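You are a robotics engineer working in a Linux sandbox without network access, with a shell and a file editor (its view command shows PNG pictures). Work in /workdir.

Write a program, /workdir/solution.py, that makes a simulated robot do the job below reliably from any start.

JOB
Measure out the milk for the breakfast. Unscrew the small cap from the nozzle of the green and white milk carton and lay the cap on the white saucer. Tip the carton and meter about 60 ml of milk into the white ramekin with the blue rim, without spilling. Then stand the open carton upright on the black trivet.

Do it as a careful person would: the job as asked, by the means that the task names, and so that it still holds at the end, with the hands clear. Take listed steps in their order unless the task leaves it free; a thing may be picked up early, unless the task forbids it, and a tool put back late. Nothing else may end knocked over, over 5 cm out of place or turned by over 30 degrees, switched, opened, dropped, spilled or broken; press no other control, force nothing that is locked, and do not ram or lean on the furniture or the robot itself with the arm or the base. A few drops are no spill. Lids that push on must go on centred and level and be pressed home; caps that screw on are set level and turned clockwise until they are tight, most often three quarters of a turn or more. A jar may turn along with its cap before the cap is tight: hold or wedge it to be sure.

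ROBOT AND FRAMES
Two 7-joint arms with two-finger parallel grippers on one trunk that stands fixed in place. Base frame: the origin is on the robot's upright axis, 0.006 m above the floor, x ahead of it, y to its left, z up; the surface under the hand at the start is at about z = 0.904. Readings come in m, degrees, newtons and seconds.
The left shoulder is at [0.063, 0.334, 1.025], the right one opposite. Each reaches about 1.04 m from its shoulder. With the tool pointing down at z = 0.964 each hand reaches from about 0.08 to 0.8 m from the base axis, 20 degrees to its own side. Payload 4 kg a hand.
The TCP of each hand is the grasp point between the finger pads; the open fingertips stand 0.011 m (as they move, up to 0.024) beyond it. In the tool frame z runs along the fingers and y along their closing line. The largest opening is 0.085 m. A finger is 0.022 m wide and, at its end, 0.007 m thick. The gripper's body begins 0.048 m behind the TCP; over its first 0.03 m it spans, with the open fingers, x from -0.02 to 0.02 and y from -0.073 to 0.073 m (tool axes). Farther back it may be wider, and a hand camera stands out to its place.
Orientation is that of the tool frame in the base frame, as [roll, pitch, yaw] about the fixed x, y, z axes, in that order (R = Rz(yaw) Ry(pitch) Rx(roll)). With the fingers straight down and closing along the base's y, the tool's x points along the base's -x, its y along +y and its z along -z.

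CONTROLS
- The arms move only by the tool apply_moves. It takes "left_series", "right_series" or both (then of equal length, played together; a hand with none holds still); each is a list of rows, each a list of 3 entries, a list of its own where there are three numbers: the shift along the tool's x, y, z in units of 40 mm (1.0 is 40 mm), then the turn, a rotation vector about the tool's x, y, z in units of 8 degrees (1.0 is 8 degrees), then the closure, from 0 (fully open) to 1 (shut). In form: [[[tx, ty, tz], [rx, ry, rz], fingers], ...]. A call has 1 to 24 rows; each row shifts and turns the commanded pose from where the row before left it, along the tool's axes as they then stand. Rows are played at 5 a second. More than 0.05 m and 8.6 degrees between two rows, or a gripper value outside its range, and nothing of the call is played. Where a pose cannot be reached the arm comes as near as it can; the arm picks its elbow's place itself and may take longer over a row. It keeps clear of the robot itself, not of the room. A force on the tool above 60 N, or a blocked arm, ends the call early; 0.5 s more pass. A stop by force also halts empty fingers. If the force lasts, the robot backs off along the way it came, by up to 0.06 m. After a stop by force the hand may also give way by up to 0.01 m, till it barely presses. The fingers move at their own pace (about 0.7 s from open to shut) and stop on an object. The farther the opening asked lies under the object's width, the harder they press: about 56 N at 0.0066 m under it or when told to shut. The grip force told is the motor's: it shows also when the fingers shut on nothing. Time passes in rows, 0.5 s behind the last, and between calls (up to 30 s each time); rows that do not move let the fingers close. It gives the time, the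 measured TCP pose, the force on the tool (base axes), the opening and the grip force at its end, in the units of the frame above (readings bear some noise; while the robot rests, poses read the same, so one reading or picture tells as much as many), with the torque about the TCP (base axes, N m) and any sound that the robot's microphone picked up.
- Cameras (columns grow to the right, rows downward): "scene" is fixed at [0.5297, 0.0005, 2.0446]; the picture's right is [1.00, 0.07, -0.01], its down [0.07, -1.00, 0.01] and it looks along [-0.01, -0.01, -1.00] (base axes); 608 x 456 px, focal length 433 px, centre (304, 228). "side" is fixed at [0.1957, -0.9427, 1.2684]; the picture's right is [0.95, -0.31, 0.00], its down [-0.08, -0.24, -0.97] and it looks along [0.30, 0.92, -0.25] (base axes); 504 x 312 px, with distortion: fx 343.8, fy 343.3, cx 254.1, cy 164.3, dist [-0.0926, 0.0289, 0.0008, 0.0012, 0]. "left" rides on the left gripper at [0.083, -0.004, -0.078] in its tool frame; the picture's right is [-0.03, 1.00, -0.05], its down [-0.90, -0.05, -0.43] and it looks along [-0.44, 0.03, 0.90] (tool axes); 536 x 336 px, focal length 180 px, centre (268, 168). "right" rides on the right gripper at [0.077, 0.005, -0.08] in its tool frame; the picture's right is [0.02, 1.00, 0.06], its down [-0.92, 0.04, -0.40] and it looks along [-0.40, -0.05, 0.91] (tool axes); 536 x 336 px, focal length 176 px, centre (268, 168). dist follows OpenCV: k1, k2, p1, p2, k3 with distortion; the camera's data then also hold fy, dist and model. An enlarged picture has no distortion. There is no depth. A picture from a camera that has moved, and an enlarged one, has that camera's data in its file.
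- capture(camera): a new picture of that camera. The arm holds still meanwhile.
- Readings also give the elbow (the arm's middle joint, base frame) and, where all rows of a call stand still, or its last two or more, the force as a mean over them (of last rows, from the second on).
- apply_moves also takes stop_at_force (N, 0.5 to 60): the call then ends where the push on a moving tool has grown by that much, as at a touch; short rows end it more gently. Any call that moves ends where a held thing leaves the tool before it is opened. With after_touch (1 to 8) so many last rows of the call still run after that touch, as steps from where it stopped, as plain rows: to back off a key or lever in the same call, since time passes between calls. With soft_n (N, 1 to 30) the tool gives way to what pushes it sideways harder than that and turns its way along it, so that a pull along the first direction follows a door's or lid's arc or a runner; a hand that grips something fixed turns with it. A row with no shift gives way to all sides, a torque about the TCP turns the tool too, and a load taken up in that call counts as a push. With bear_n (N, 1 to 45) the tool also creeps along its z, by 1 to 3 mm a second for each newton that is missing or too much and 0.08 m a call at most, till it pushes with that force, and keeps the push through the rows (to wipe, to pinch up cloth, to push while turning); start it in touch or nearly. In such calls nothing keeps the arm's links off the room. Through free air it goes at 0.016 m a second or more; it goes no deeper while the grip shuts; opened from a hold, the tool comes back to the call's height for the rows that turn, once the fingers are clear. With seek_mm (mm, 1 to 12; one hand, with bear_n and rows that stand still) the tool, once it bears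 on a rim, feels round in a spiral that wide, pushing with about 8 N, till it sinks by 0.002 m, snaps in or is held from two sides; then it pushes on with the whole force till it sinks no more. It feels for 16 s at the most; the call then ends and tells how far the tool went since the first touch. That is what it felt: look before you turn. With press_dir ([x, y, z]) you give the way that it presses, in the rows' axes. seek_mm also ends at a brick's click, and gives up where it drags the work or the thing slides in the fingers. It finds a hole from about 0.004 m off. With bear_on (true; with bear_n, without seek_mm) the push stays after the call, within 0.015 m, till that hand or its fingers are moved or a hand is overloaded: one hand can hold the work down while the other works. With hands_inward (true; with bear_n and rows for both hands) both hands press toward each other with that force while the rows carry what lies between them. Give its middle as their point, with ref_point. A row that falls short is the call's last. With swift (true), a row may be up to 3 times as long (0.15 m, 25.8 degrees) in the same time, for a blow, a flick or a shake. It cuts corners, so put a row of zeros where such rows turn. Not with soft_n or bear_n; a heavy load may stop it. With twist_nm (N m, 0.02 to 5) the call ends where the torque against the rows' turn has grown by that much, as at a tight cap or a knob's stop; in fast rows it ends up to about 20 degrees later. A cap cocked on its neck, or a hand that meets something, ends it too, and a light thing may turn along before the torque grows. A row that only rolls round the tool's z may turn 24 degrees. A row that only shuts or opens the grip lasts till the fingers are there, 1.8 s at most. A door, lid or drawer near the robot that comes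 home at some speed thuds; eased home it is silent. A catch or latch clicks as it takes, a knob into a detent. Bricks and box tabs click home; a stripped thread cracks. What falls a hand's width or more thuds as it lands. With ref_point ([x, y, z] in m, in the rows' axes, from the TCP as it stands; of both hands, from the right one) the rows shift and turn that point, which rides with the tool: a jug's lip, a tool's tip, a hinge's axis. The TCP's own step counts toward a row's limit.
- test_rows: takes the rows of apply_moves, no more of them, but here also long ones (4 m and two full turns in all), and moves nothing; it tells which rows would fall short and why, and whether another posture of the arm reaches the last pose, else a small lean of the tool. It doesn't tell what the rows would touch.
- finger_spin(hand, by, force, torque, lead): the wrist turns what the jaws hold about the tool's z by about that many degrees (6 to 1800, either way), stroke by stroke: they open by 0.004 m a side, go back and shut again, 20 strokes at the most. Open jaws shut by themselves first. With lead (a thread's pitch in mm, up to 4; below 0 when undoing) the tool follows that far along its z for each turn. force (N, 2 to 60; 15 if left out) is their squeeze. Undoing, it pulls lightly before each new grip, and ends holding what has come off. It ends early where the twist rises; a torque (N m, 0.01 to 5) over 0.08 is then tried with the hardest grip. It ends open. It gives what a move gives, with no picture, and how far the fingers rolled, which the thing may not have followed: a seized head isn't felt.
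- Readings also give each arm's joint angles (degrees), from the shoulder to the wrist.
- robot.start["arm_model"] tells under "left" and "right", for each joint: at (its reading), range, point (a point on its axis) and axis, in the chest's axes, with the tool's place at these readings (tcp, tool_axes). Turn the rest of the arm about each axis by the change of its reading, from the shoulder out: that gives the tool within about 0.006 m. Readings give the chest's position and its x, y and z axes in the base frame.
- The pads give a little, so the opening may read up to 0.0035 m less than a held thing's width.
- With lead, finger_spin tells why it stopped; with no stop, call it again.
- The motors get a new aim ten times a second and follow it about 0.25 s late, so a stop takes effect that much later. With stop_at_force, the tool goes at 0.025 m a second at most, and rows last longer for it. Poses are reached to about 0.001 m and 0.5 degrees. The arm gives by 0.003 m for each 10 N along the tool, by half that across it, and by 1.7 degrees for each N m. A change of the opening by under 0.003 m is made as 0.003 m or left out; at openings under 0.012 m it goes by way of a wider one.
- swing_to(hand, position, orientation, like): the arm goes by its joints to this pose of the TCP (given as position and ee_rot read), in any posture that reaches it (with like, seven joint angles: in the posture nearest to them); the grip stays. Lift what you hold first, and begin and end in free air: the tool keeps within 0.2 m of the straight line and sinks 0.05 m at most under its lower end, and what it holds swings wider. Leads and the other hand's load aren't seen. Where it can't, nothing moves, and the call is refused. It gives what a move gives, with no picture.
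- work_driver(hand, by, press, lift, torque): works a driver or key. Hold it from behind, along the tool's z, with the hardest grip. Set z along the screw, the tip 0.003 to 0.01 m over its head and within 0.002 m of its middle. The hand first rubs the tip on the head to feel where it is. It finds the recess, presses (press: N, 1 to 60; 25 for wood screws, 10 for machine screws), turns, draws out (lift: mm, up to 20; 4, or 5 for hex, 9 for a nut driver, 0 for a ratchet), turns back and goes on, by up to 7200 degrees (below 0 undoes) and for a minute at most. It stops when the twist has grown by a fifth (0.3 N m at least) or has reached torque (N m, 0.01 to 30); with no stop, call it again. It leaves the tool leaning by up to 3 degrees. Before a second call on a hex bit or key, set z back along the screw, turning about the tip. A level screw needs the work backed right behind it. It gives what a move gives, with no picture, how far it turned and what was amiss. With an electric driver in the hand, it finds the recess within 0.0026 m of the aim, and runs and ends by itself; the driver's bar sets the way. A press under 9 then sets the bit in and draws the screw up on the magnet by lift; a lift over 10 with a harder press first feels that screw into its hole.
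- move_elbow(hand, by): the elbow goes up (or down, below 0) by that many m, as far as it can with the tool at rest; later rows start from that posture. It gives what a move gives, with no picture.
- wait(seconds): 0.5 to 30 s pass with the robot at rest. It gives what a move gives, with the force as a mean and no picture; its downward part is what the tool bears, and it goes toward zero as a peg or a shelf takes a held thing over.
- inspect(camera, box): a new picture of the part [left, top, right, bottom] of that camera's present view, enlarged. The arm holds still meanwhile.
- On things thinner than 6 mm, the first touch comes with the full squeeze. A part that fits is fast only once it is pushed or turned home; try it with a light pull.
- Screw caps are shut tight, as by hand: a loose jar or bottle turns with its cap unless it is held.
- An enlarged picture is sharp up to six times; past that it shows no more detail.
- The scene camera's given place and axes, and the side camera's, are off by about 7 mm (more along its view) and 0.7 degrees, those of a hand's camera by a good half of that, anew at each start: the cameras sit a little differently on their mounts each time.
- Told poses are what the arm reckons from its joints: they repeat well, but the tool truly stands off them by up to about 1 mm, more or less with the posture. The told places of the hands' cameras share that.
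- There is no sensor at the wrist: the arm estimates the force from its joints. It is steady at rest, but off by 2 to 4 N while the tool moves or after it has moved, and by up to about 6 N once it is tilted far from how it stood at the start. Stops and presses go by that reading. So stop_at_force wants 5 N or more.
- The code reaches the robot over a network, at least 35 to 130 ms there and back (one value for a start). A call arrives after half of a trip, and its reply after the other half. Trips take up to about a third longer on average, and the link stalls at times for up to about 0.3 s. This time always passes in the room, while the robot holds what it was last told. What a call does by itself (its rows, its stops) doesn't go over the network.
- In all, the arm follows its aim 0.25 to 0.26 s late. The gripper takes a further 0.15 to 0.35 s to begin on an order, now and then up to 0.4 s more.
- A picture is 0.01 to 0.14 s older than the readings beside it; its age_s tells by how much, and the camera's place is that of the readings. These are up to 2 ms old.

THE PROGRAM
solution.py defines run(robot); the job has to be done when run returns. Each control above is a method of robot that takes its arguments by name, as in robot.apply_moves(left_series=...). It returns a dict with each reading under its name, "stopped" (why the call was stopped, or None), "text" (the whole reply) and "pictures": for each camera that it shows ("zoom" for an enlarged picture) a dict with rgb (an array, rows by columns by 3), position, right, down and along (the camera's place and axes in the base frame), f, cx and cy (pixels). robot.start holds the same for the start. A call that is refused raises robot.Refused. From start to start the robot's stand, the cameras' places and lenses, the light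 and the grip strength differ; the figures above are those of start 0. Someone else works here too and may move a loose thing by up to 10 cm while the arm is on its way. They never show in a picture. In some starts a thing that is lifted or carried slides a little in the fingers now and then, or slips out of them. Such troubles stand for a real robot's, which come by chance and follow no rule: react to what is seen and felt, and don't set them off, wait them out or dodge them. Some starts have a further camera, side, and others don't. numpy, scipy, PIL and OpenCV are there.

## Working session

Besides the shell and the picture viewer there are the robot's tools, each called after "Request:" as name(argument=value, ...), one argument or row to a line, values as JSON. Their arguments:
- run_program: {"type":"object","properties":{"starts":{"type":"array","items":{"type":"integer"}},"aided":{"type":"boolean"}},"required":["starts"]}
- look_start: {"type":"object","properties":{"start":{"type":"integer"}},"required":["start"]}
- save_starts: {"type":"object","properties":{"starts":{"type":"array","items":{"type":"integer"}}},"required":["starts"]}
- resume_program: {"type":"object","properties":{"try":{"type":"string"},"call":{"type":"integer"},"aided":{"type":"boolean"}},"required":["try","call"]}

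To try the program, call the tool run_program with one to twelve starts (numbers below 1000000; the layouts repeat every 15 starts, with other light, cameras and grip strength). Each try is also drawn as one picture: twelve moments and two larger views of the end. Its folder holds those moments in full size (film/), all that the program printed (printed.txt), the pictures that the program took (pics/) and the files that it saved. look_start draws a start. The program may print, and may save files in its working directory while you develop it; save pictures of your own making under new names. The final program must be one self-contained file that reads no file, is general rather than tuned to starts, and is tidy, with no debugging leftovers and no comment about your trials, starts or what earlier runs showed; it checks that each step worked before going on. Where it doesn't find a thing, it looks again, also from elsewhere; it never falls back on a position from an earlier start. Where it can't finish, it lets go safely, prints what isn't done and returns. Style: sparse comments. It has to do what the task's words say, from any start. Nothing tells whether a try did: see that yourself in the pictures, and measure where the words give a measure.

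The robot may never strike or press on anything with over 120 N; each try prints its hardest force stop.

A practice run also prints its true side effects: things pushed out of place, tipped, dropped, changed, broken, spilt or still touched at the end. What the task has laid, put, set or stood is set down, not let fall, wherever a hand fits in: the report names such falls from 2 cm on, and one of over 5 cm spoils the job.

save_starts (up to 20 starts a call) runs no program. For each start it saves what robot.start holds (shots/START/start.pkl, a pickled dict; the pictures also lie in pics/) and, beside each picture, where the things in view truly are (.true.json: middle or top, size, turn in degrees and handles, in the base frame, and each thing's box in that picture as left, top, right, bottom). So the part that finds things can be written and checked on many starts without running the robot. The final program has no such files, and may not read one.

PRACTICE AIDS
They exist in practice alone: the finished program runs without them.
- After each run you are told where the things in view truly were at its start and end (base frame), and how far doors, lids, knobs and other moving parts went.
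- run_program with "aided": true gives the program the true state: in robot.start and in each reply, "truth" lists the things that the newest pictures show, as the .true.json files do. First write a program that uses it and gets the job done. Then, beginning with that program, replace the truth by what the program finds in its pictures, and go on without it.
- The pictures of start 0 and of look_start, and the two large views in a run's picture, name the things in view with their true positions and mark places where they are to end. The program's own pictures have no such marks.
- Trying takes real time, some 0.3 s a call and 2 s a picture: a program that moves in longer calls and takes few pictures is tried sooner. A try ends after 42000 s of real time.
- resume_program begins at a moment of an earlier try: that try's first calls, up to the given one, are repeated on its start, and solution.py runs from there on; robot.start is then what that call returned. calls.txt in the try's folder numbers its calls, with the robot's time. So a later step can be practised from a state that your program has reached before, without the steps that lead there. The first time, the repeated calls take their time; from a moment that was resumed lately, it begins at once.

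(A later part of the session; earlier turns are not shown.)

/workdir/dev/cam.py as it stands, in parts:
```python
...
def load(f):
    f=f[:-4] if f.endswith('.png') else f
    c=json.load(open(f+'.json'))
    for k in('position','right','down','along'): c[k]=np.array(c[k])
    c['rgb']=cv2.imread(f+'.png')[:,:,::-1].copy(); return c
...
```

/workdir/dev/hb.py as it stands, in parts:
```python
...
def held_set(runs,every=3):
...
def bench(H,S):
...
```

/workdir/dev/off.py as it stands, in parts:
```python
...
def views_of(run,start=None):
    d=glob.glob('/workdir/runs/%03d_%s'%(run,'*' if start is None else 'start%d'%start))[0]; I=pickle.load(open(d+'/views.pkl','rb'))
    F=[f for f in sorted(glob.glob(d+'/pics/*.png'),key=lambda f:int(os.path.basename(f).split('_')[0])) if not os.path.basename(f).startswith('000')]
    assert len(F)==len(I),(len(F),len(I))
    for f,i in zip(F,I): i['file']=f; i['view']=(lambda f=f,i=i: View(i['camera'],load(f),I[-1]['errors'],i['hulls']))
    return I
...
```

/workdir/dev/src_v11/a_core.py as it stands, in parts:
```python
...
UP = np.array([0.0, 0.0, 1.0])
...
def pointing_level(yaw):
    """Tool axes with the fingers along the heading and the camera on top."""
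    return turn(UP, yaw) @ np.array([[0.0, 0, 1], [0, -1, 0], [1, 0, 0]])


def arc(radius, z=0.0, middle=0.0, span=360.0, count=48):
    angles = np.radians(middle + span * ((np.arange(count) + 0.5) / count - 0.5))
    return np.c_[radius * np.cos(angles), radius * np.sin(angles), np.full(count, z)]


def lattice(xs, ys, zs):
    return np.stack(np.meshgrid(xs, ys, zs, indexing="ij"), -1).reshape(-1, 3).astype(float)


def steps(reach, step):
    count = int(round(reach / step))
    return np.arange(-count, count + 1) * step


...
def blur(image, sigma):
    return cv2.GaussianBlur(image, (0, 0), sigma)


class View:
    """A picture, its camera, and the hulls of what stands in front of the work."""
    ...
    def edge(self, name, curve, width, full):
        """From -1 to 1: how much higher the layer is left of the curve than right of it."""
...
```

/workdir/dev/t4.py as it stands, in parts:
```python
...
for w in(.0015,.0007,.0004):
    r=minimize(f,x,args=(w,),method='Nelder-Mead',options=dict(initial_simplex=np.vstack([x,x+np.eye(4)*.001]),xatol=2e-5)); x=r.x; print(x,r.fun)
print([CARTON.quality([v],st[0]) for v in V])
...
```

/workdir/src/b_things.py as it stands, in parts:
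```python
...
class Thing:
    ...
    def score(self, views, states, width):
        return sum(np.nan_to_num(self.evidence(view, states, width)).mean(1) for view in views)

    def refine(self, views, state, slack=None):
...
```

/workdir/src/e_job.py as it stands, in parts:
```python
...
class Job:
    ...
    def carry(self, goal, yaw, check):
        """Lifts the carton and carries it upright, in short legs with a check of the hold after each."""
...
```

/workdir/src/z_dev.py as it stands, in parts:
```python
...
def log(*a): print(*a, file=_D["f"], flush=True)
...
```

```bash
cd /workdir && sed -n 1,330p src/e_job.py
```

```text
# ---------------------------------------------------------------- the job

MEASURE = 60.0
NOMINAL_COUNTER = 0.91
TCP_OVER_CAP = 0.0152
CARRY_CLEARANCE = 0.058
SAFE_TILT = 55.0
ATTEMPTS = 6
ALL_CAMERAS = ("scene", *HANDS)
LOOKOUTS = ((0.3, -0.6), (0.6, -0.45), (0.62, -0.2), (0.4, -0.25))


class Slipped(Trouble):
    """The carton no longer sits well in the hand."""


class Moved(Trouble):
    """The ramekin is no longer under the nozzle."""


def require(stopped, doing):
    if stopped:
        raise Trouble(f"{doing}: {stopped}")


class Job:
    def __init__(self, robot):
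        self.rig = Rig(robot)
        self.counter = NOMINAL_COUNTER
        self.states = {}
        place, axes = self.rig.pose("left")
        camera_height = (self.rig.viewpoint("left").place - place) @ axes[:, 0]
        self.grip = np.array([0.017, 0.0, min(0.063, camera_height - 0.02)])  # the flange from the level hand's TCP
        self.hold = None
        self.capped = True
        self.outflow = Outflow()
        self.milk = 0.0
        self.agenda = [("the cap unscrewed and laid on the saucer", self.remove_cap),
                       ("the milk measured into the ramekin", self.pour),
                       ("the carton stood on the trivet", self.stand_carton)]

    def above(self, point, height):
        return at_height(point, self.counter + height)

    def support(self, place):
        """The height of what the carton stands on at this place."""
        return TRIVET.height if TRIVET in self.states and apart(place, self.states[TRIVET]) < 0.06 else 0.0

    # ---- seeing

    def look(self, cameras, points=None, past_carton=True):
        hulls = []
        if past_carton and CARTON in self.states:
            flange, axes = self.carton_pose()
            hulls = [flange + (CARTON.corners() * (1.05, 1.08, 1) + 0.002 * UP) @ axes.T]
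        views = [self.rig.look(camera, points, hulls) for camera in cameras]
        return [view for view in views if view is not None]

    def confirm(self, thing, state, cameras):
        """Looks closely where the thing is expected, and notes its place if it is there."""
        state = np.r_[self.above(state, thing.height + self.support(state) * (thing is CARTON)), state[3]]
        around = state[:3] + np.vstack([arc(thing.reach), arc(0.6 * thing.reach, -0.01)])
        fits = []
        for view in self.look(cameras, around, thing is not CARTON):
            fit = thing.refine([view], state)
            quality, seen = thing.quality([view], fit)
            ray = view.place - fit[:3]
            log("confirm", thing.name, view.camera, fit, "q %.2f seen %.2f" % (quality, seen), off(thing, fit))  #DEV
            if seen > 0.25:
                fits.append([(seen * ray[2]) ** 2 / np.linalg.norm(ray) ** 3, quality, *fit])
        if not fits:
            return False
        weights, qualities, fits = np.array(fits)[:, 0], np.array(fits)[:, 1], np.array(fits)[:, 2:]
        if np.average(qualities, weights=weights) < thing.enough:
            return False
        self.states[thing] = np.average(fits, 0, weights * (qualities >= thing.enough))
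        return True

    def search(self, thing):
        views = self.look(ALL_CAMERAS, past_carton=thing is not CARTON)
        tried = []
        for group in (views, *([view] for view in views)):
            for state in thing.candidates(group, self.counter)[:3 if len(group) > 1 else 2]:
                if all(apart(state, other) > 0.015 for other in tried):
                    if self.confirm(thing, state, ALL_CAMERAS):
                        return True
                    tried.append(state)
        return False

    def from_elsewhere(self, attempt):
        """Repeats the attempt with the right hand's camera over other spots."""
        rig = self.rig
        home = self.raise_right()
        spots = [self.above(spot, 0.32) for spot in LOOKOUTS if apart(spot, rig.pose("left")[0]) > 0.25]
        succeeded = any(not rig.hover(spot, -270) and attempt() for spot in spots)
        rig.hover(home)
        return succeeded

    def locate(self, thing, cameras=ALL_CAMERAS):
        if (thing in self.states and self.confirm(thing, self.states[thing], cameras)
                or self.search(thing) or self.from_elsewhere(lambda: self.search(thing))):
            return self.states[thing]
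        raise Trouble(f"the {thing.name} is not to be seen")

    def stayed(self, thing, within, cameras=ALL_CAMERAS):
        return apart(self.states[thing], self.locate(thing, cameras)) < within

    def survey(self):
        rig = self.rig
        views = [rig.viewpoint(camera) for camera in ALL_CAMERAS]

        def find_counter():
            views.extend(self.look(ALL_CAMERAS))
            counter = calibrate(views, rig.errors, self.counter)
            self.counter = counter or self.counter
            return counter is not None

        rig.swing("right", [self.above((0.5, -0.55), 0.32)], pointing_down(-300), [-20, 18, -10, 60, 5, 105, -110])
        rig.move("left", self.above((0.5, 0.22), 0.3), pointing_down(-40))
        views += self.look(HANDS)
        require(rig.swing("right", [self.above(p, 0.29) for p in ((0.42, -0.42), (0.38, -0.48))],
                          pointing_down(-250), [-20, 18, -10, 60, 5, 105, -60]), "readying the right hand")
        require(rig.swing("left", [self.above(p, 0.3) for p in ((0.46, 0.06), (0.5, 0.12))],
                          pointing_level(-10), [48, 12, -24, 137, -63, -79, 31]), "readying the left hand")
        if not (find_counter() or self.from_elsewhere(find_counter)):
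            raise Trouble("the cameras do not agree on the counter")
        for thing in (CARTON, SAUCER, TRIVET, RAMEKIN):
            self.locate(thing)

    # ---- holding the carton

    def grip_pose(self, back=0.0, up=0.0):
        *flange, yaw = self.states[CARTON]
        yaw = wrap(yaw + 30, 180) - 30
        return flange - turn(UP, yaw) @ (self.grip + (back, 0, -up)), pointing_level(yaw)

    def near_carton(self):
        """Brings the open fingers round the carton, unless it turns out to have moved."""
        for back, up, options in ((0.075, 0.125, {}), (0.06, 0.07, {"stop_at_force": 10}),
                                  (0.048, 0, {"stop_at_force": 10})):
            stopped = self.rig.move("left", *self.grip_pose(back, up), **options)
            if not self.stayed(CARTON, 0.007, HANDS) or stopped:
                return False
        return not self.rig.move("left", *self.grip_pose(), stride=0.01)

    def take_carton(self):
        rig = self.rig
        for _ in range(ATTEMPTS):
            if self.near_carton():
                if self.close_on_carton():
                    return
                rig.jaws("left", JAWS_OPEN)
            place, axes = rig.pose("left")
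            rig.move("left", self.above(place - 0.02 * axes[:, 2], 0.26))
        raise Trouble("the carton could not be gripped")

    def close_on_carton(self):
        """Closes in small steps up to a firm but gentle squeeze, and begins anew if the fingers lose touch."""
        for _ in range(3):
            for opening in np.arange(0.0686, 0.051, -0.0032):
                if self.rig.jaws("left", opening):
                    break
                if self.rig.squeeze("left") > 12 and opening < 0.058:
                    return self.see_hold()
        return False

    def hand_frame(self):
        place, axes = self.rig.pose("left")
        return place, axes @ pointing_level(0).T

    def holds_carton(self):
        return self.rig.squeeze("left") > 4

    def see_hold(self):
        """Finds how the carton sits between the fingers, and whether its cap is on."""
        place, frame = self.hand_frame()
        view = self.rig.look("left", place + HELD.sight @ frame.T)
        if view is None or not self.holds_carton():
            return False
        fit = HELD.fit(view.carry(place, frame.T, np.zeros(3)))
        log("hold", HELD.at_flange(fit[None])[0], "q %.2f" % HELD.quality([view], fit)[0], held_truth(self))  #DEV
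        if HELD.quality([view], fit)[0] < HELD.enough:
            return False
        self.hold = HELD.at_flange(fit[None])[0]
        nozzle = lattice([-CARTON.nozzle], steps(0.006, 0.002), (0.006, 0.008)) @ turn(HELD.swivel, self.hold[3]).T
        self.capped = np.nanmean(view.sample("green", self.hold[:3] + nozzle)) > 0.4
        log("   capped %.2f" % np.nanmean(view.sample("green", self.hold[:3] + nozzle)))  #DEV
        return True

    def check_hold(self):
        if not self.see_hold() or np.linalg.norm(self.hold[:3] - self.grip) > 0.018 or abs(self.hold[3]) > 9:
            raise Slipped("the carton slips in the fingers")

    def check_held(self):
        if not (self.see_hold() or self.holds_carton()):
            raise Slipped("the carton has left the fingers")

    def carton_pose(self):
        """The flange's centre and the carton's axes."""
        if self.hold is None:
            return self.states[CARTON][:3], turn(UP, self.states[CARTON][3])
        place, frame = self.hand_frame()
        return place + frame @ self.hold[:3], frame @ turn(HELD.swivel, self.hold[3])

    def hand_for(self, flange, carton_axes):
        frame = carton_axes @ turn(HELD.swivel, -self.hold[3])
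        return flange - frame @ self.hold[:3], frame @ pointing_level(0)

    def upright_at(self, place, yaw, clearance):
        return self.hand_for(self.above(place, CARTON.height + clearance), turn(UP, yaw))

    def carry(self, goal, yaw, check):
        """Lifts the carton and carries it upright, in short legs with a check of the hold after each."""
        start, axes = self.carton_pose()
        first_yaw = bearing(axes[:, 0])
        for share in np.linspace(0, 1, 1 + int(np.ceil(apart(start, goal) / 0.1 - 0.01))):
            place = start[:2] + (goal[:2] - start[:2]) * share
            pose = self.upright_at(place, first_yaw + (yaw - first_yaw) * share, CARRY_CLEARANCE)
            stopped = self.rig.move("left", *pose, stride=0.022 if share else 0.012)
            check()
            require(stopped, "carrying the carton")

    def set_down(self, place, yaw):
        rig, height = self.rig, self.support(place)
        rig.move("left", *self.upright_at(place, yaw, height + 0.014), stride=0.012)
        self.check_held()
        rig.move("left", *self.upright_at(place, yaw, height + 0.007), stride=0.012)
        rig.move("left", *self.upright_at(place, yaw, -0.008), stride=0.002, stop_at_force=6)

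    def let_go(self):
        rig = self.rig
        flange, axes = self.carton_pose()
        log("let go", flange, flange[2] - self.counter - CARTON.height)  #DEV
        self.states[CARTON], self.hold = np.r_[flange, bearing(axes[:, 0])], None
        rig.jaws("left", JAWS_OPEN)
        ahead = rig.pose("left")[1][:, 2]
        rig.shift("left", -0.06 * ahead + 0.01 * UP, stride=0.015)
        rig.shift("left", -0.03 * ahead + 0.11 * UP)

    def put_back(self):
        """Stands the carton where it was picked up, if it is still held."""
        stand, yaw = self.states[CARTON], bearing(self.grip_pose()[1][:, 2])
        with contextlib.suppress(Slipped):
            self.check_held()
            if apart(stand, self.carton_pose()[0]) > 0.03:
                self.carry(stand, yaw, self.check_held)
            self.set_down(stand, yaw)
        self.let_go()

    # ---- the cap

    def travel_height(self):
        """The right TCP's height over the counter at which it passes over the carton."""
        return 0.25 if self.hold is None else max(0.25, self.carton_pose()[0][2] - self.counter + 0.07)

    def raise_right(self):
        place = self.rig.pose("right")[0]
        if place[2] < self.counter + self.travel_height() - 0.015:
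            self.rig.hover(self.above(place, self.travel_height()))
        return self.rig.pose("right")[0]

    def park_right(self):
        place, flange = self.raise_right(), self.carton_pose()[0]
        if place[1] > flange[1] - 0.1:
            self.rig.hover(self.above(flange + (0.03, -0.12, 0), self.travel_height()), -180)
        require(self.rig.hover(self.above((0.28, -0.6), 0.3), -270), "clearing the right hand")

    def yaw_for(self, place):
        """A yaw of the right hand that keeps its camera away from the carton."""
        return -90 if place[1] > self.carton_pose()[0][1] - 0.03 else -285

    def holds_cap(self):
        return 0.008 < self.rig.opening("right") < 0.033 and self.rig.squeeze("right") > 4

    def present_cap(self):
        """Holds the carton out to the right hand if it stands beyond that hand's reach."""
        (flange, axes), shoulder = self.carton_pose(), self.rig.shoulder["right"]
        if apart(flange, shoulder) > 0.57:
            self.carry(shoulder + 0.48 * heading(bearing(flange - shoulder)), bearing(axes[:, 0]), self.check_hold)

    def aim_at_flange(self):
        self.check_hold()
        state = np.r_[self.carton_pose()[0], 0]
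        views = self.look(("right",), state[:3] + np.vstack([arc(0.024, -0.003), arc(0.015, 0.016)]), False)
        finer = FLANGE.refine(views, state) if views else state
        log("flange", state, finer, FLANGE.quality(views, finer), off(CARTON, state), off(CARTON, finer), finer[2] - self.counter)  #DEV
        if views and FLANGE.quality(views, finer)[0] > 0.5 and apart(finer, state) < 0.006:
            state = (state + finer) / 2
        return state[:3]

    def unscrew(self):
        rig = self.rig
        self.present_cap()
        self.raise_right()
        require(rig.hover(self.carton_pose()[0] + 0.06 * UP, -250), "reaching over the cap")
        grip = self.aim_at_flange() + (CARTON.cap_top + TCP_OVER_CAP) * UP
        require(rig.move("right", grip + 0.016 * UP, pointing_down(-250)), "reaching the cap")
        if rig.move("right", grip, pointing_down(-250), stride=0.005, stop_at_force=8):
            return
        rig.act("finger_spin", hand="right", by=-1080, force=20, torque=2.0, lead=-3)
        if self.holds_cap():
            rig.closure["right"] = 1 - (rig.opening("right") - 0.005) / JAWS_OPEN
            if not rig.shift("right", 0.014 * UP, stride=0.005, stop_at_force=10):
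                return
        rig.jaws("right", 0.042)

    def pick_up_cap(self):
        """Takes the cap again where it has come to lie."""
        rig = self.rig
        self.raise_right()
        cap = self.locate(CAP)
        for height in (self.travel_height(), 0.1):
            require(rig.hover(self.above(cap, height), self.yaw_for(cap)), "reaching for the cap")
        if self.stayed(CAP, 0.03, ("right",)):
            self.lower_right(self.states[CAP])
            rig.jaws("right", 0.006)

    def lower_right(self, place):
        """Lowers the right fingertips to the place until they, or the cap between them, touch."""
        rig = self.rig
        tips = 0.02 * rig.overhead(self.above(place, 0.03), rig.right_yaw())[:, 2]
        require(rig.hover(self.above(place[:3] - tips, 0.055), stride=0.02), "lowering the right hand")
        if rig.hover(self.above(place[:3] - tips, 0.022), stride=0.002, stop_at_force=5):
            rig.shift("right", 0.0015 * UP)

    def lay_cap(self):
        """Whether the cap has reached the saucer."""
        rig = self.rig
```

```bash
cd /workdir && sed -n 331,800p src/e_job.py
```

```text
        self.raise_right()
        saucer = self.locate(SAUCER)
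        for height in (self.travel_height() - 0.01, 0.12):
            stopped = rig.hover(self.above(saucer, height), self.yaw_for(saucer))
            if not self.holds_cap():
                return False
            require(stopped, "carrying the cap")
        if not self.stayed(SAUCER, 0.02, ("right",)):
            return False
        saucer = self.states[SAUCER]
        self.lower_right(saucer)
        rig.jaws("right", 0.042)
        rig.hover(self.above(saucer, 0.1), stride=0.015)
        self.states[CAP] = saucer
        return apart(self.locate(CAP, ("right",)), self.locate(SAUCER, ("right",))) < 0.045

    def remove_cap(self):
        for _ in range(ATTEMPTS):
            if not self.holds_cap():
                self.rig.jaws("right", 0.042)
                self.raise_right()
                self.check_hold()
                if self.capped:
                    self.unscrew()
                else:
                    self.pick_up_cap()
            if self.holds_cap() and self.lay_cap():
                return self.park_right()
        raise Trouble("the cap does not come off" if self.capped else "the cap does not stay on the saucer")

    # ---- the pour

    def pour_pose(self, tilt, toward):
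        """The lip low over the ramekin, with the carton clear of its rim and of low things beside it."""
        axes, ahead = tipped(tilt, toward), heading(toward)
        lip = axes @ (CARTON.nozzle * heading(90 - DROOP) + CARTON.lip * UP)
        aim = self.states[RAMEKIN][:3] - np.interp(tilt, (0, SAFE_TILT), (0.1, 0.01)) * ahead
        corners = CARTON.corners()
        clearance = np.where(corners[:, 2] < -0.1, np.interp(tilt, (0, 20, 70), (CARRY_CLEARANCE, 0.07, 0.052)),
                             RAMEKIN.height + 0.011)
        return self.hand_for(self.above(aim - lip, (clearance - corners @ axes[2]).max()), axes)

    def pour_bearing(self):
        """The first way of tipping that leaves the wrist room in front of the shoulder."""
        for toward in range(80, 150, 5):
            wrists = [place - WRIST * axes[:, 2] for place, axes in
                      (self.pour_pose(tilt, toward) for tilt in range(0, 111, 10))]
            if np.linalg.norm(wrists - self.rig.shoulder["left"], axis=1).min() > 0.3:
                break
        return toward

    def tilt(self):
        return float(np.degrees(np.arccos(min(self.carton_pose()[1][2, 2], 1))))

    def tip(self, tilts, toward):
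        stopped = self.rig.follow("left", [self.pour_pose(tilt, toward) for tilt in tilts])
        if not self.holds_carton():
            raise Slipped("the carton has left the fingers")
        require(stopped, "tipping the carton")

    def tip_to(self, tilt, toward):
        start = self.tilt()
        self.tip(start + (tilt - start) * eased(int(abs(tilt - start) / 5) + 1), toward)

    def watch_ramekin(self, toward):
        """Looks into the ramekin from the pouring hand, and makes sure that it is under the nozzle."""
        ramekin = self.states[RAMEKIN]
        views = self.look(("left",), ramekin[:3] + arc(ramekin[3] + 0.003))
        fit = RAMEKIN.refine(views, ramekin, (0.003, 0.003, 0.001, 0)) if views else None
        log("watch %.1f" % self.tilt(), fit, "q %.2f seen %.2f" % RAMEKIN.quality(views, fit), off(RAMEKIN, fit))  #DEV
        if fit is None or RAMEKIN.quality(views, fit)[0] < 0.3:
            raise Moved("the ramekin does not stay in place")
        self.states[RAMEKIN] = np.r_[fit[:2], ramekin[2:]]
        return Wall(views[0], fit, toward - 90)

    def find_flow(self, toward):
        """Tips the carton by small steps until the first drops show, and stops them."""
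        outflow, wall = self.outflow, self.watch_ramekin(toward)
        while outflow.remainder(0) > MEASURE:
            tilt = outflow.tilt_for(outflow.remainder(0), 3.5)
            self.tip(np.linspace(self.tilt(), tilt, 5)[1:], toward)
            outflow.note([tilt] * 6)
            earlier, wall = wall, self.watch_ramekin(toward)
            log("splashes %.3f" % wall.splashes(earlier), outflow.remainder(0))  #DEV
            if wall.splashes(earlier) > 0.01:
                self.milk = 1.5
                return self.tip_to(outflow.tilt_for(outflow.remainder(self.milk), -3), toward)
            self.check_hold()
        raise Trouble("too little milk is left in the carton")

    def meter(self, toward):
        """Pours by sips, each planned from the level that the ones before have left."""
        outflow, wall, wet_sips = self.outflow, None, 0
        for _ in range(18):
            self.check_hold()
            earlier, wall = wall, self.watch_ramekin(toward)
            self.milk = max(self.milk, wall.milk())
            wet_sips += wall.splashes(earlier or wall) > 0.01
            if wet_sips > 2 and self.milk < 8:
                break
            log("gauge %.1f" % wall.milk(), wall.debug, "remainder %.0f" % outflow.remainder(self.milk))  #DEV
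            missing, content = MEASURE - self.milk, outflow.remainder(self.milk)
            if missing < 2.5:
                return
            if content < missing + 10:
                raise Trouble("too little milk is left in the carton")
            tilts = outflow.sip(content, self.tilt(), min(missing, 3 + 0.6 * missing, 18))
            log("sip %.1f" % (content - outflow.drained(content, tilts)), np.round(tilts, 1))  #DEV
            outflow.note(tilts)
            self.tip(tilts, toward)
            self.rig.act("wait", seconds=1.5)
        raise Trouble("the milk is not seen to rise in the ramekin")

    def pour(self):
        for _ in range(ATTEMPTS):
            ramekin = self.locate(RAMEKIN)
            toward = self.pour_bearing()
            self.carry(ramekin[:3] - 0.1 * heading(toward), toward - 90 + DROOP, self.check_hold)
            if not self.stayed(RAMEKIN, 0.015):
                continue
            try:
                self.tip_to(SAFE_TILT, toward)
                self.check_hold()
                self.watch_ramekin(toward)
                self.tip_to(self.outflow.tilt_for(self.outflow.remainder(self.milk), -3), toward)
                if not self.milk:
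                    self.find_flow(toward)
                return self.meter(toward)
            except Moved:
                continue
            finally:
                if self.holds_carton():
                    self.tip_to(0, toward)
        raise Trouble("the ramekin does not stay in place")

    # ---- the end

    def stand_carton(self):
        for _ in range(ATTEMPTS):
            trivet = self.locate(TRIVET)
            yaw = np.clip(bearing(trivet[:3] - self.rig.shoulder["left"]) - 8, -50, -35)
            self.carry(trivet, yaw, self.check_held)
            if self.stayed(TRIVET, 0.015):
                self.set_down(self.states[TRIVET], yaw)
                self.let_go()
                if apart(self.locate(TRIVET), self.locate(CARTON)) < 0.035:
                    return
                self.take_carton()
        raise Trouble("the trivet does not stay in place")

    def work(self):
        self.survey()
        self.take_carton()
        slips = 0
        while self.agenda:
            try:
                self.agenda[0][1]()
                self.agenda.pop(0)
            except Slipped:
                slips += 1
                log("SLIPPED")  #DEV
                if slips > ATTEMPTS:
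                    raise
                self.park_right()
                self.put_back()
                self.locate(CARTON)
                self.take_carton()

    def free_right(self):
        if self.holds_cap():
            saucer = self.states[SAUCER]
            self.raise_right()
            self.rig.hover(self.above(saucer, self.travel_height()), self.yaw_for(saucer))
            self.rig.hover(self.above(saucer, 0.022), stride=0.005, stop_at_force=6)
        self.rig.jaws("right", 0.042)
        if CARTON in self.states:
            self.park_right()

    def free_left(self):
        if self.hold is not None:
            self.put_back()


def run(robot):
    warnings.simplefilter("ignore")
    job = Job(robot)
    try:
        job.work()
        print(f"Done, with about {job.milk:.0f} ml of milk in the ramekin.")
    except (Trouble, robot.Refused) as trouble:
        for release in (job.free_right, job.free_left):
            with contextlib.suppress(Trouble, robot.Refused):
                release()
        print(f"Stopped: {trouble}. Not done: {'; '.join(name for name, _ in job.agenda)}.")
    afterwards(job)  #DEV
```

```bash
cd /workdir && cat dev/off.py dev/hb.py dev/t18.py dev/sub.py dev/mk.sh; ls runs; nproc; free -g
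```

```text
import sys,glob,json,time,os,pickle
sys.path.insert(0,'/workdir/dev')
from mont import mont
from cam import load
import kin
for _f in sorted(glob.glob('/workdir/src/[a-y]_*.py')): exec(compile(open(_f).read(),_f,'exec'))
np.set_printoptions(suppress=True,precision=4,linewidth=200); warnings.simplefilter('ignore')
def log(*a): print(*a)
def noerr(): return {c:np.zeros(6) for c in('left','right','scene')}
def draw(v,curves,s=1.5):
    im=cv2.resize(v.rgb[:,:,::-1].astype(np.uint8),None,fx=s,fy=s,interpolation=cv2.INTER_CUBIC)
    cols=[(0,0,255),(0,255,255),(255,0,0),(255,0,255),(0,255,0),(255,255,0)]
    for k,P in enumerate(curves):
        for u,w in (v.project(np.reshape(P,(-1,3)))+.5)*s-.5:
            if abs(u)<1e4 and abs(w)<1e4: cv2.circle(im,(int(round(u*16)),int(round(w*16))),14,cols[k%6],-1,cv2.LINE_AA,4)
    return im
def off(*a): return ''
def views_of(run,start=None):
    d=glob.glob('/workdir/runs/%03d_%s'%(run,'*' if start is None else 'start%d'%start))[0]; I=pickle.load(open(d+'/views.pkl','rb'))
    F=[f for f in sorted(glob.glob(d+'/pics/*.png'),key=lambda f:int(os.path.basename(f).split('_')[0])) if not os.path.basename(f).startswith('000')]
    assert len(F)==len(I),(len(F),len(I))
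    for f,i in zip(F,I): i['file']=f; i['view']=(lambda f=f,i=i: View(i['camera'],load(f),I[-1]['errors'],i['hulls']))
    return I
def watches(run,s):
    out=[]
    for i in views_of(run,s):
        if 'watch_ramekin' not in i['stack']: continue
        p=np.array(i['now']['left_position']); F=Rotation.from_euler('xyz',i['now']['left_ee_rot'],degrees=True).as_matrix()@pointing_level(0).T
        R=F@turn((0,1,0),i['hold'][3]); v=i['view'](); v.hulls=[*v.hulls,p+F@i['hold'][:3]+(CARTON.corners()*(1.05,1.08,1)+0.002*UP)@R.T]
        f=RAMEKIN.refine([v],i['states']['ramekin'],(0.002,0.002,0.001,0)); v.tilt=np.degrees(np.arccos(R[2,2])); v.time=i['now']['time']; out.append((v,f))
    return out
def unwrap(v,f):
    P=rings(v,f[None],f[3]-RAMEKIN.wall,span=130,facing=180,count=260)-np.arange(0,0.056,0.00025)[:,None,None]*UP
    return cv2.remap(v.rgb,v.project(P).astype(np.float32),None,cv2.INTER_LINEAR)[:,:,::-1].astype(np.uint8)
exec(open('/workdir/dev/off.py').read())
def held_set(runs,every=3):
    out=[]
    for r in runs:
      for d in sorted(glob.glob('/workdir/runs/%03d_*'%r)):
        s=int(d.split('start')[1]); H=[i for i in views_of(r,s) if 'see_hold' in i['stack']]; last=None
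        for k,i in enumerate(H):
            p=np.array(i['now']['left_position']); F=Rotation.from_euler('xyz',i['now']['left_ee_rot'],degrees=True).as_matrix()@pointing_level(0).T
            c=F.T@(i['truth']['shelf stable milk carton']['centre']-p)
            if k%every==0 or np.linalg.norm(c-last)>0.003 or (s==25 and k in(24,25)): out.append(('%d/%d/%d'%(r,s,k),lambda i=i,p=p,F=F: i['view']().carry(p,F.T,np.zeros(3)),c))
            last=c
    return out
def bench(H,S):
    R=[]
    for name,mk,c in S:
        v=mk(); t=time.time(); f=H.fit(v); t=time.time()-t; h=H.at_flange(f[None])[0]; e=h[:3]+turn(H.swivel,h[3])@(0,0,-0.0833)-c; q=H.quality([v],f)[0]
        G=np.array([[x,0,z,p] for x in np.arange(-.042,0,.002) for z in np.arange(0,.078,.0015) for p in steps(20,4)]); G=G[(np.linalg.norm(G[:,:3]-f[:3],axis=1)>0.01)|(abs(G[:,3]-f[3])>10)]
        sc=H.score([v],G,0.0015); m=H.score([v],f[None],0.0015)[0]-sc.max()
        R.append([*e*1000,q,m,t,h[3]])
        if np.linalg.norm(e)>0.0045 or m<0.04: print('  ',name,h,e.round(4),'q %.2f m %.2f'%(q,m))
    R=np.array(R); print(len(R),'mean',R.mean(0).round(2),'sd',R.std(0).round(2),'qmin',R[:,3].min().round(2),'margin pct',np.percentile(R[:,4],[0,5,50]).round(2)); return R
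if __name__=='__main__':
    S=held_set((10,11,13)); bench(HELD,S)
__name__='x'; exec(open('/workdir/dev/hb.py').read())
S={n:(mk,c) for n,mk,c in held_set((13,))}; ims=[]
for n in ('13/12/0','13/13/0','13/14/28','13/25/51'):
    v=S[n][0](); f=HELD.fit(v); h=HELD.at_flange(f[None])[0]; R=turn(HELD.swivel,h[3]); L,B=CARTON.half
    P=[(-L,-B,0),(-L,0,-CARTON.ear),(-L,B,0),(L,B,0),(L,-B,0),(-L,-B,0)]; P=np.vstack([np.linspace(a,b,12) for a,b in zip(P,P[1:])])+UP*CARTON.roof
    im=draw(v,[h[:3]+P@R.T,h[:3]+arc(CARTON.flange)@R.T],2); px=v.project(h[:3]+P@R.T)*2; a=(px.min(0)-(30,70)).clip(0).astype(int); b=(px.max(0)+30).astype(int)
    r,g,bl=cv2.split(blur(v.rgb,0.7)+12); t=cv2.resize(np.clip((np.log(g/np.sqrt(r*bl))+0.1)/0.5*255,0,255).astype(np.uint8),None,fx=2,fy=2)
    ims+=[cv2.resize(x[a[1]:b[1],a[0]:b[0]],(480,330)) for x in (im,cv2.merge([t]*3))]
mont(ims[0::2]+ims[1::2],'dev/o.png',4,.8)
def sub(f,a,b):
    f='/workdir/src/'+f; s=open(f).read(); assert s.count(a)==1,(f,a,s.count(a)); open(f,'w').write(s.replace(a,b))
#!/bin/bash
# dev/mk.sh extra.py : dev build with an extra file before the logging
cd /workdir; cat src/[a-y]_*.py "$@" src/z_*.py > solution.py; python3 -m py_compile solution.py
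002_start0
003_start0
004_start0
005_start0
006_start0
007_start0
008_start10
009_start10
009_start13
009_start7
010_start1
010_start11
010_start14
010_start2
010_start3
010_start4
010_start5
010_start6
010_start8
010_start9
011_start14
011_start6
011_start7
011_start8
011_start9
012_start1
012_start10
013_start10
013_start12
013_start13
013_start14
013_start25
013_start28
013_start29
013_start7
014_start13
014_start14
014_start25
014_start28
014_start29
015_start12
015_start25
015_start4
016_start25
016_start4
016_start6
2
               total        used        free      shared  buff/cache   available
Mem:               3           0           3           0           0           3
Swap:              0           0           0
```

View /workdir/dev/o.png

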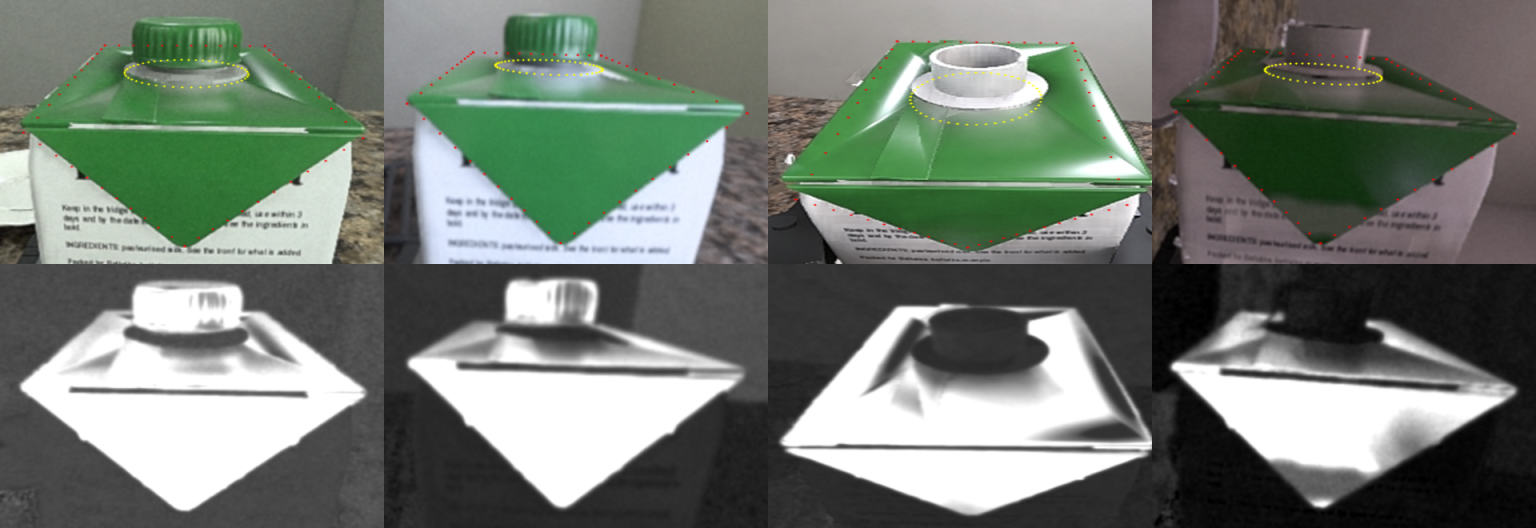

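```bash
cd /workdir && cat > dev/t19.py <<'EOF'
__name__='x'; exec(open('/workdir/dev/hb.py').read())
for f in sorted(glob.glob('shots/*/pics/*scene.true.json'))[:20]:
    T=json.load(open(f)); T=T if isinstance(T,list) else T.get('things',T)
    print(f,[(t['name'][:8],t.get('size')) for t in T if t['name'] in('shelf stable milk carton','blue-rimmed ramekin','lid')])
def tint(rgb):
    r,g,b=cv2.split(blur(np.float32(rgb),0.7)+12); return np.log(g/np.sqrt(r*b))
for r in (10,13):
  for d in sorted(glob.glob('/workdir/runs/%03d_*'%r)):
    s=int(d.split('start')[1]); I=views_of(r,s); H=[i for i in I if 'see_hold' in i['stack']]
    t0=[np.median(tint(load(d+'/pics/000_%s.png'%c)['rgb'])) for c in('left','right','scene')]
    print(r,s,np.round(t0,3),np.round([np.percentile(tint(i['view']().rgb),[25,50,70]) for i in H[::len(H)//3]],2).tolist())
EOF
python3 dev/t19.py
```

```text
shots/0/pics/000_scene.true.json [('shelf st', [0.09, 0.061, 0.188]), ('blue-rim', [0.085, 0.085, 0.062]), ('lid', [0.027, 0.027, 0.011])]
shots/1/pics/000_scene.true.json [('shelf st', [0.09, 0.061, 0.188]), ('blue-rim', [0.085, 0.085, 0.062]), ('lid', [0.027, 0.027, 0.011])]
shots/10/pics/000_scene.true.json [('shelf st', [0.09, 0.061, 0.188]), ('blue-rim', [0.085, 0.085, 0.062]), ('lid', [0.027, 0.027, 0.011])]
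shots/11/pics/000_scene.true.json [('shelf st', [0.09, 0.061, 0.188]), ('blue-rim', [0.085, 0.085, 0.062]), ('lid', [0.027, 0.027, 0.011])]
shots/12/pics/000_scene.true.json [('shelf st', [0.09, 0.061, 0.188]), ('blue-rim', [0.085, 0.085, 0.062]), ('lid', [0.027, 0.027, 0.011])]
shots/13/pics/000_scene.true.json [('shelf st', [0.09, 0.061, 0.188]), ('blue-rim', [0.085, 0.085, 0.062]), ('lid', [0.027, 0.027, 0.011])]
shots/14/pics/000_scene.true.json [('shelf st', [0.09, 0.061, 0.188]), ('blue-rim', [0.085, 0.085, 0.062]), ('lid', [0.027, 0.027, 0.011])]
shots/15/pics/000_scene.true.json [('shelf st', [0.09, 0.061, 0.188]), ('blue-rim', [0.085, 0.085, 0.062]), ('lid', [0.027, 0.027, 0.011])]
shots/16/pics/000_scene.true.json [('shelf st', [0.09, 0.061, 0.188]), ('blue-rim', [0.085, 0.085, 0.062]), ('lid', [0.027, 0.027, 0.011])]
shots/17/pics/000_scene.true.json [('shelf st', [0.09, 0.061, 0.188]), ('blue-rim', [0.085, 0.085, 0.062]), ('lid', [0.027, 0.027, 0.011])]
shots/18/pics/000_scene.true.json [('shelf st', [0.09, 0.061, 0.188]), ('blue-rim', [0.085, 0.085, 0.062]), ('lid', [0.027, 0.027, 0.011])]
shots/19/pics/000_scene.true.json [('shelf st', [0.09, 0.061, 0.188]), ('blue-rim', [0.085, 0.085, 0.062]), ('lid', [0.027, 0.027, 0.011])]
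shots/2/pics/000_scene.true.json [('shelf st', [0.09, 0.061, 0.188]), ('blue-rim', [0.085, 0.085, 0.062]), ('lid', [0.027, 0.027, 0.011])]
shots/3/pics/000_scene.true.json [('shelf st', [0.09, 0.061, 0.188]), ('blue-rim', [0.085, 0.085, 0.062]), ('lid', [0.027, 0.027, 0.011])]
shots/4/pics/000_scene.true.json [('shelf st', [0.09, 0.061, 0.188]), ('blue-rim', [0.085, 0.085, 0.062]), ('lid', [0.027, 0.027, 0.011])]
shots/5/pics/000_scene.true.json [('shelf st', [0.09, 0.061, 0.188]), ('blue-rim', [0.085, 0.085, 0.062]), ('lid', [0.027, 0.027, 0.011])]
shots/6/pics/000_scene.true.json [('shelf st', [0.09, 0.061, 0.188]), ('blue-rim', [0.085, 0.085, 0.062]), ('lid', [0.027, 0.027, 0.011])]
shots/7/pics/000_scene.true.json [('shelf st', [0.09, 0.061, 0.188]), ('blue-rim', [0.085, 0.085, 0.062]), ('lid', [0.027, 0.027, 0.011])]
shots/8/pics/000_scene.true.json [('shelf st', [0.09, 0.061, 0.188]), ('blue-rim', [0.085, 0.085, 0.062]), ('lid', [0.027, 0.027, 0.011])]
shots/9/pics/000_scene.true.json [('shelf st', [0.09, 0.061, 0.188]), ('blue-rim', [0.085, 0.085, 0.062]), ('lid', [0.027, 0.027, 0.011])]Traceback (most recent call last):
  File "/workdir/dev/t19.py", line 11, in <module>
    print(r,s,np.round(t0,3),np.round([np.percentile(tint(i['view']().rgb),[25,50,70]) for i in H[::len(H)//3]],2).tolist())
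                                                                                                ~^^^^^^^^^^^^^
ValueError: slice step cannot be zero
```

```bash
cd /workdir && sed -i 's/len(H)\/\/3\]/max(1,len(H)\/\/3)]/; s/\[:20\]:/[:0]:/' dev/t19.py && python3 dev/t19.py
```

```text
10 1 [0.05  0.001 0.012] []
10 11 [-0.019 -0.033  0.008] []
10 14 [-0.045 -0.062 -0.044] []
10 2 [-0.003 -0.078 -0.033] []
10 3 [-0.002 -0.026  0.004] []
10 4 [-0.023  0.007 -0.   ] []
10 5 [ 0.008 -0.038  0.029] []
10 6 [ 0.007 -0.002  0.059] []
10 8 [ 0.006 -0.023  0.019] []
10 9 [0.042 0.011 0.065] []
13 10 [0.016 0.023 0.071] [[0.06, 0.07, 0.08], [0.05, 0.07, 0.07], [0.06, 0.07, 0.07]]
13 12 [-0.005  0.085  0.052] [[0.04, 0.05, 0.06], [0.04, 0.04, 0.05], [0.04, 0.04, 0.05]]
13 13 [ 0.03  0.04 -0.04] [[-0.03, -0.0, 0.04], [-0.03, -0.0, 0.01], [-0.03, -0.0, 0.0]]
13 14 [-0.045 -0.062 -0.044] [[-0.02, -0.01, -0.0], [-0.03, -0.01, -0.01], [-0.03, -0.01, -0.01]]
13 25 [ 0.018 -0.001 -0.072] [[-0.08, -0.06, -0.03], [-0.08, -0.06, -0.04], [-0.08, -0.06, -0.05], [-0.08, -0.06, -0.04]]
13 28 [ 0.011  0.028 -0.011] [[0.02, 0.05, 0.06], [0.03, 0.05, 0.05], [0.02, 0.04, 0.05], [0.03, 0.05, 0.05]]
13 29 [ 0.058  0.035 -0.008] [[-0.03, -0.02, -0.0], [-0.03, -0.02, -0.0], [-0.04, -0.02, -0.01], [-0.03, -0.01, -0.0]]
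13 7 [ 0.06  -0.001  0.042] [[0.02, 0.04, 0.07], [0.02, 0.02, 0.04], [0.02, 0.02, 0.04]]
```

```bash
cd /workdir && cat > dev/t20.py <<'EOF'
__name__='x'; exec(open('/workdir/dev/hb.py').read())
from scipy.optimize import minimize
_layer=View.layer
def layer(self,name):
    if name=='tint' and name not in self.layers:
        r,g,b=cv2.split(blur(self.rgb,0.7)+12); t=np.log(g/np.sqrt(r*b)); t-=np.median(t[t<0.2])
        self.layers[name]=np.where(np.isfinite(_layer(self,'light')),np.clip((t-0.03)/0.25,0,1),np.nan).astype(np.float32)
    return _layer(self,name)
View.layer=layer
V=[]
for r in (11,13,15,16):
  for d in sorted(glob.glob('/workdir/runs/%03d_*'%r)):
    s=int(d.split('start')[1]); H=[i for i in views_of(r,s) if 'see_hold' in i['stack']]
    if not H: continue
    i=H[0]; p=np.array(i['now']['left_position']); F=Rotation.from_euler('xyz',i['now']['left_ee_rot'],degrees=True).as_matrix()@pointing_level(0).T
    T=i['truth']['shelf stable milk carton']; c=F.T@(T['centre']+0.0833*UP-p)
    v=i['view']().carry(p,F.T,np.zeros(3))
    # free fit at pitch 0 with the near edge's width fixed
    def curves(x):
        fl=c+x[:3]/1000; L=0.045; B=0.0284; roof=x[3]/1000; ear=x[4]/1000; Lf=x[5]/1000; R=x[6]/1000; Bf=x[7]/1000
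        P=[(-L,B,0),(-L,0,-ear),(-L,-B,0),(Lf,-Bf,0),(Lf,Bf,0),(-L,B,0)]
        return [fl+UP*roof+np.linspace(a,b,22)[1:-1] for a,b in zip(P,P[1:])],fl+arc(R,0,180,200,30)
    def cost(x,w):
        ls,f=curves(x); return -(sum(np.nanmean(v.edge('tint',l,w,0.6)) for l in ls)+1.5*np.nanmean(v.edge('tint',f,w,-0.6)))
    best=None
    for r0 in (-0.8,-2.5,-4):
      x=np.array([0,0,-0.8-r0,r0,27.9,45,16,28.4])
      for w in(0.002,0.001,0.0005):
        res=minimize(cost,x,args=(w,),method='Nelder-Mead',options=dict(initial_simplex=np.vstack([x,x+np.eye(8)*w*700]),maxfev=500)); x=res.x
      if best is None or res.fun<best.fun: best=res
    print(r,s,best.x.round(1),round(best.fun,2),(v.place-c).round(3),T['tilt'],flush=True)
EOF
timeout 550 python3 dev/t20.py
```

```text
11 14 [ 1.6 -0.2 -1.6 -0.7 29.5 45.4 16.  28.3] -4.24 [-0.097 -0.006  0.011] 0
11 6 [-2.4  0.5  1.2 -0.5 29.3 44.8 15.6 27. ] -4.47 [-0.098 -0.001  0.019] 0
11 7 [-0.8  0.3  0.7 -0.2 29.6 42.7 15.9 27.3] -4.73 [-0.107 -0.004  0.027] 0
11 8 [ 3.4 -0.7  0.2 -1.2 30.6 14.9 15.9 30.9] -4.19 [-0.094 -0.     0.007] 0
11 9 [ 1.8  0.   0.  -0.9 29.8 44.3 15.9 28.6] -3.98 [-0.101  0.001  0.018] 0
13 10 [ 0.7  0.6  1.  -0.7 29.2 42.8 15.9 27.7] -4.21 [-0.101 -0.006  0.021] 0
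13 12 [ 0.1  0.6 -0.5 -0.7 29.3 45.5 15.8 27.8] -4.64 [-0.11   0.003  0.024] 0
13 13 [ 1.3  0.1  1.3 -0.6 29.3 46.6 16.3 26. ] -3.71 [-0.092  0.011  0.01 ] 0
13 14 [ 1.3 -0.3 -1.6 -0.7 29.6 45.6 15.9 27.9] -4.46 [-0.098 -0.006  0.015] 0
13 25 [-1.1 -0.3  1.  -1.1 29.5 45.1 16.1 27.9] -4.23 [-0.099  0.009  0.017] 0
13 28 [ 0.8 -0.7 -1.5 -0.4 29.1 46.1 15.7 27.9] -4.36 [-0.094  0.002  0.016] 0
13 29 [ 0.4  0.5  0.4 -0.8 29.5 47.2 15.8 28.2] -4.45 [-0.098 -0.002  0.02 ] 0
13 7 [-1.   0.7  0.6 -0.6 29.2 45.  15.9 28.1] -4.77 [-0.106 -0.003  0.027] 0
```

```bash
cd /workdir && cat > dev/t21.py <<'EOF'
__name__='x'; exec(open('/workdir/dev/hb.py').read())
_layer=View.layer
LO,RG=float(sys.argv[1]),float(sys.argv[2])
def layer(self,name):
    if name=='green' and name not in self.layers:
        r,g,b=cv2.split(blur(self.rgb,0.7)+12); t=np.log(g/np.sqrt(r*b)); t-=np.median(t[t<0.2])
        self.layers[name]=np.where(np.isfinite(_layer(self,'light')),np.clip((t-LO)/RG,0,1),np.nan).astype(np.float32)
    return _layer(self,name)
View.layer=layer
class H2(HeldCarton):
    ear=0.0292
    def fit(self, view):
        places, fits = lattice(np.arange(-0.054, 0, 0.003), [0], np.arange(-0.005, 0.078, 0.002)), []
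        for pitch in steps(16, 8):
            guesses = np.c_[places, np.full(len(places), pitch)]
            fits.append(self.refine([view], guesses[self.score([view], guesses, 0.0015).argmax()]))
        return self.refine([view], fits[self.score([view], np.array(fits), 0.0015).argmax()])
S=held_set((11,13)); bench(H2(),S)
EOF
(OMP_NUM_THREADS=1 timeout 550 python3 dev/t21.py 0.03 0.25 > /tmp/a.txt &  OMP_NUM_THREADS=1 timeout 550 python3 dev/t21.py 0.04 0.14 > /tmp/b.txt; wait); cat /tmp/a.txt; echo; cat /tmp/b.txt
```

```text
   13/25/87 [ 0.0277 -0.0009  0.0613 -0.1296] [ 0.0048 -0.0007 -0.0005] q 0.71 m 0.15
   13/25/90 [ 0.0313 -0.0011  0.0605 -0.3004] [ 0.0093 -0.0008 -0.0012] q 0.69 m 0.12
   13/25/93 [ 0.0281 -0.0001  0.0606 -0.61  ] [ 0.0066 -0.0001 -0.001 ] q 0.72 m 0.13
   13/25/96 [ 0.0279 -0.0009  0.0609 -0.4327] [ 0.006  -0.0006 -0.0006] q 0.69 m 0.11
162 mean [ 0.8  -0.2  -0.15  0.74  0.18  0.3  -0.63] sd [1.35 0.54 0.9  0.05 0.04 0.01 2.  ] qmin 0.57 margin pct [0.07 0.11 0.19]

   13/25/87 [ 0.0275 -0.0009  0.0615 -0.346 ] [ 0.0048 -0.0008 -0.0003] q 0.71 m 0.15
   13/25/90 [ 0.0284 -0.0012  0.0608 -0.4844] [ 0.0067 -0.001  -0.0009] q 0.76 m 0.16
   13/25/93 [ 0.0281 -0.0006  0.0609 -0.5106] [ 0.0064 -0.0006 -0.0007] q 0.69 m 0.08
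   13/25/96 [ 0.0264  0.0004  0.0614 -1.1077] [ 0.0054  0.0006 -0.0002] q 0.72 m 0.16
162 mean [ 0.83 -0.21  0.    0.77  0.19  0.3  -0.76] sd [1.24 0.54 0.92 0.04 0.04 0.02 2.  ] qmin 0.56 margin pct [0.08 0.11 0.19]
```

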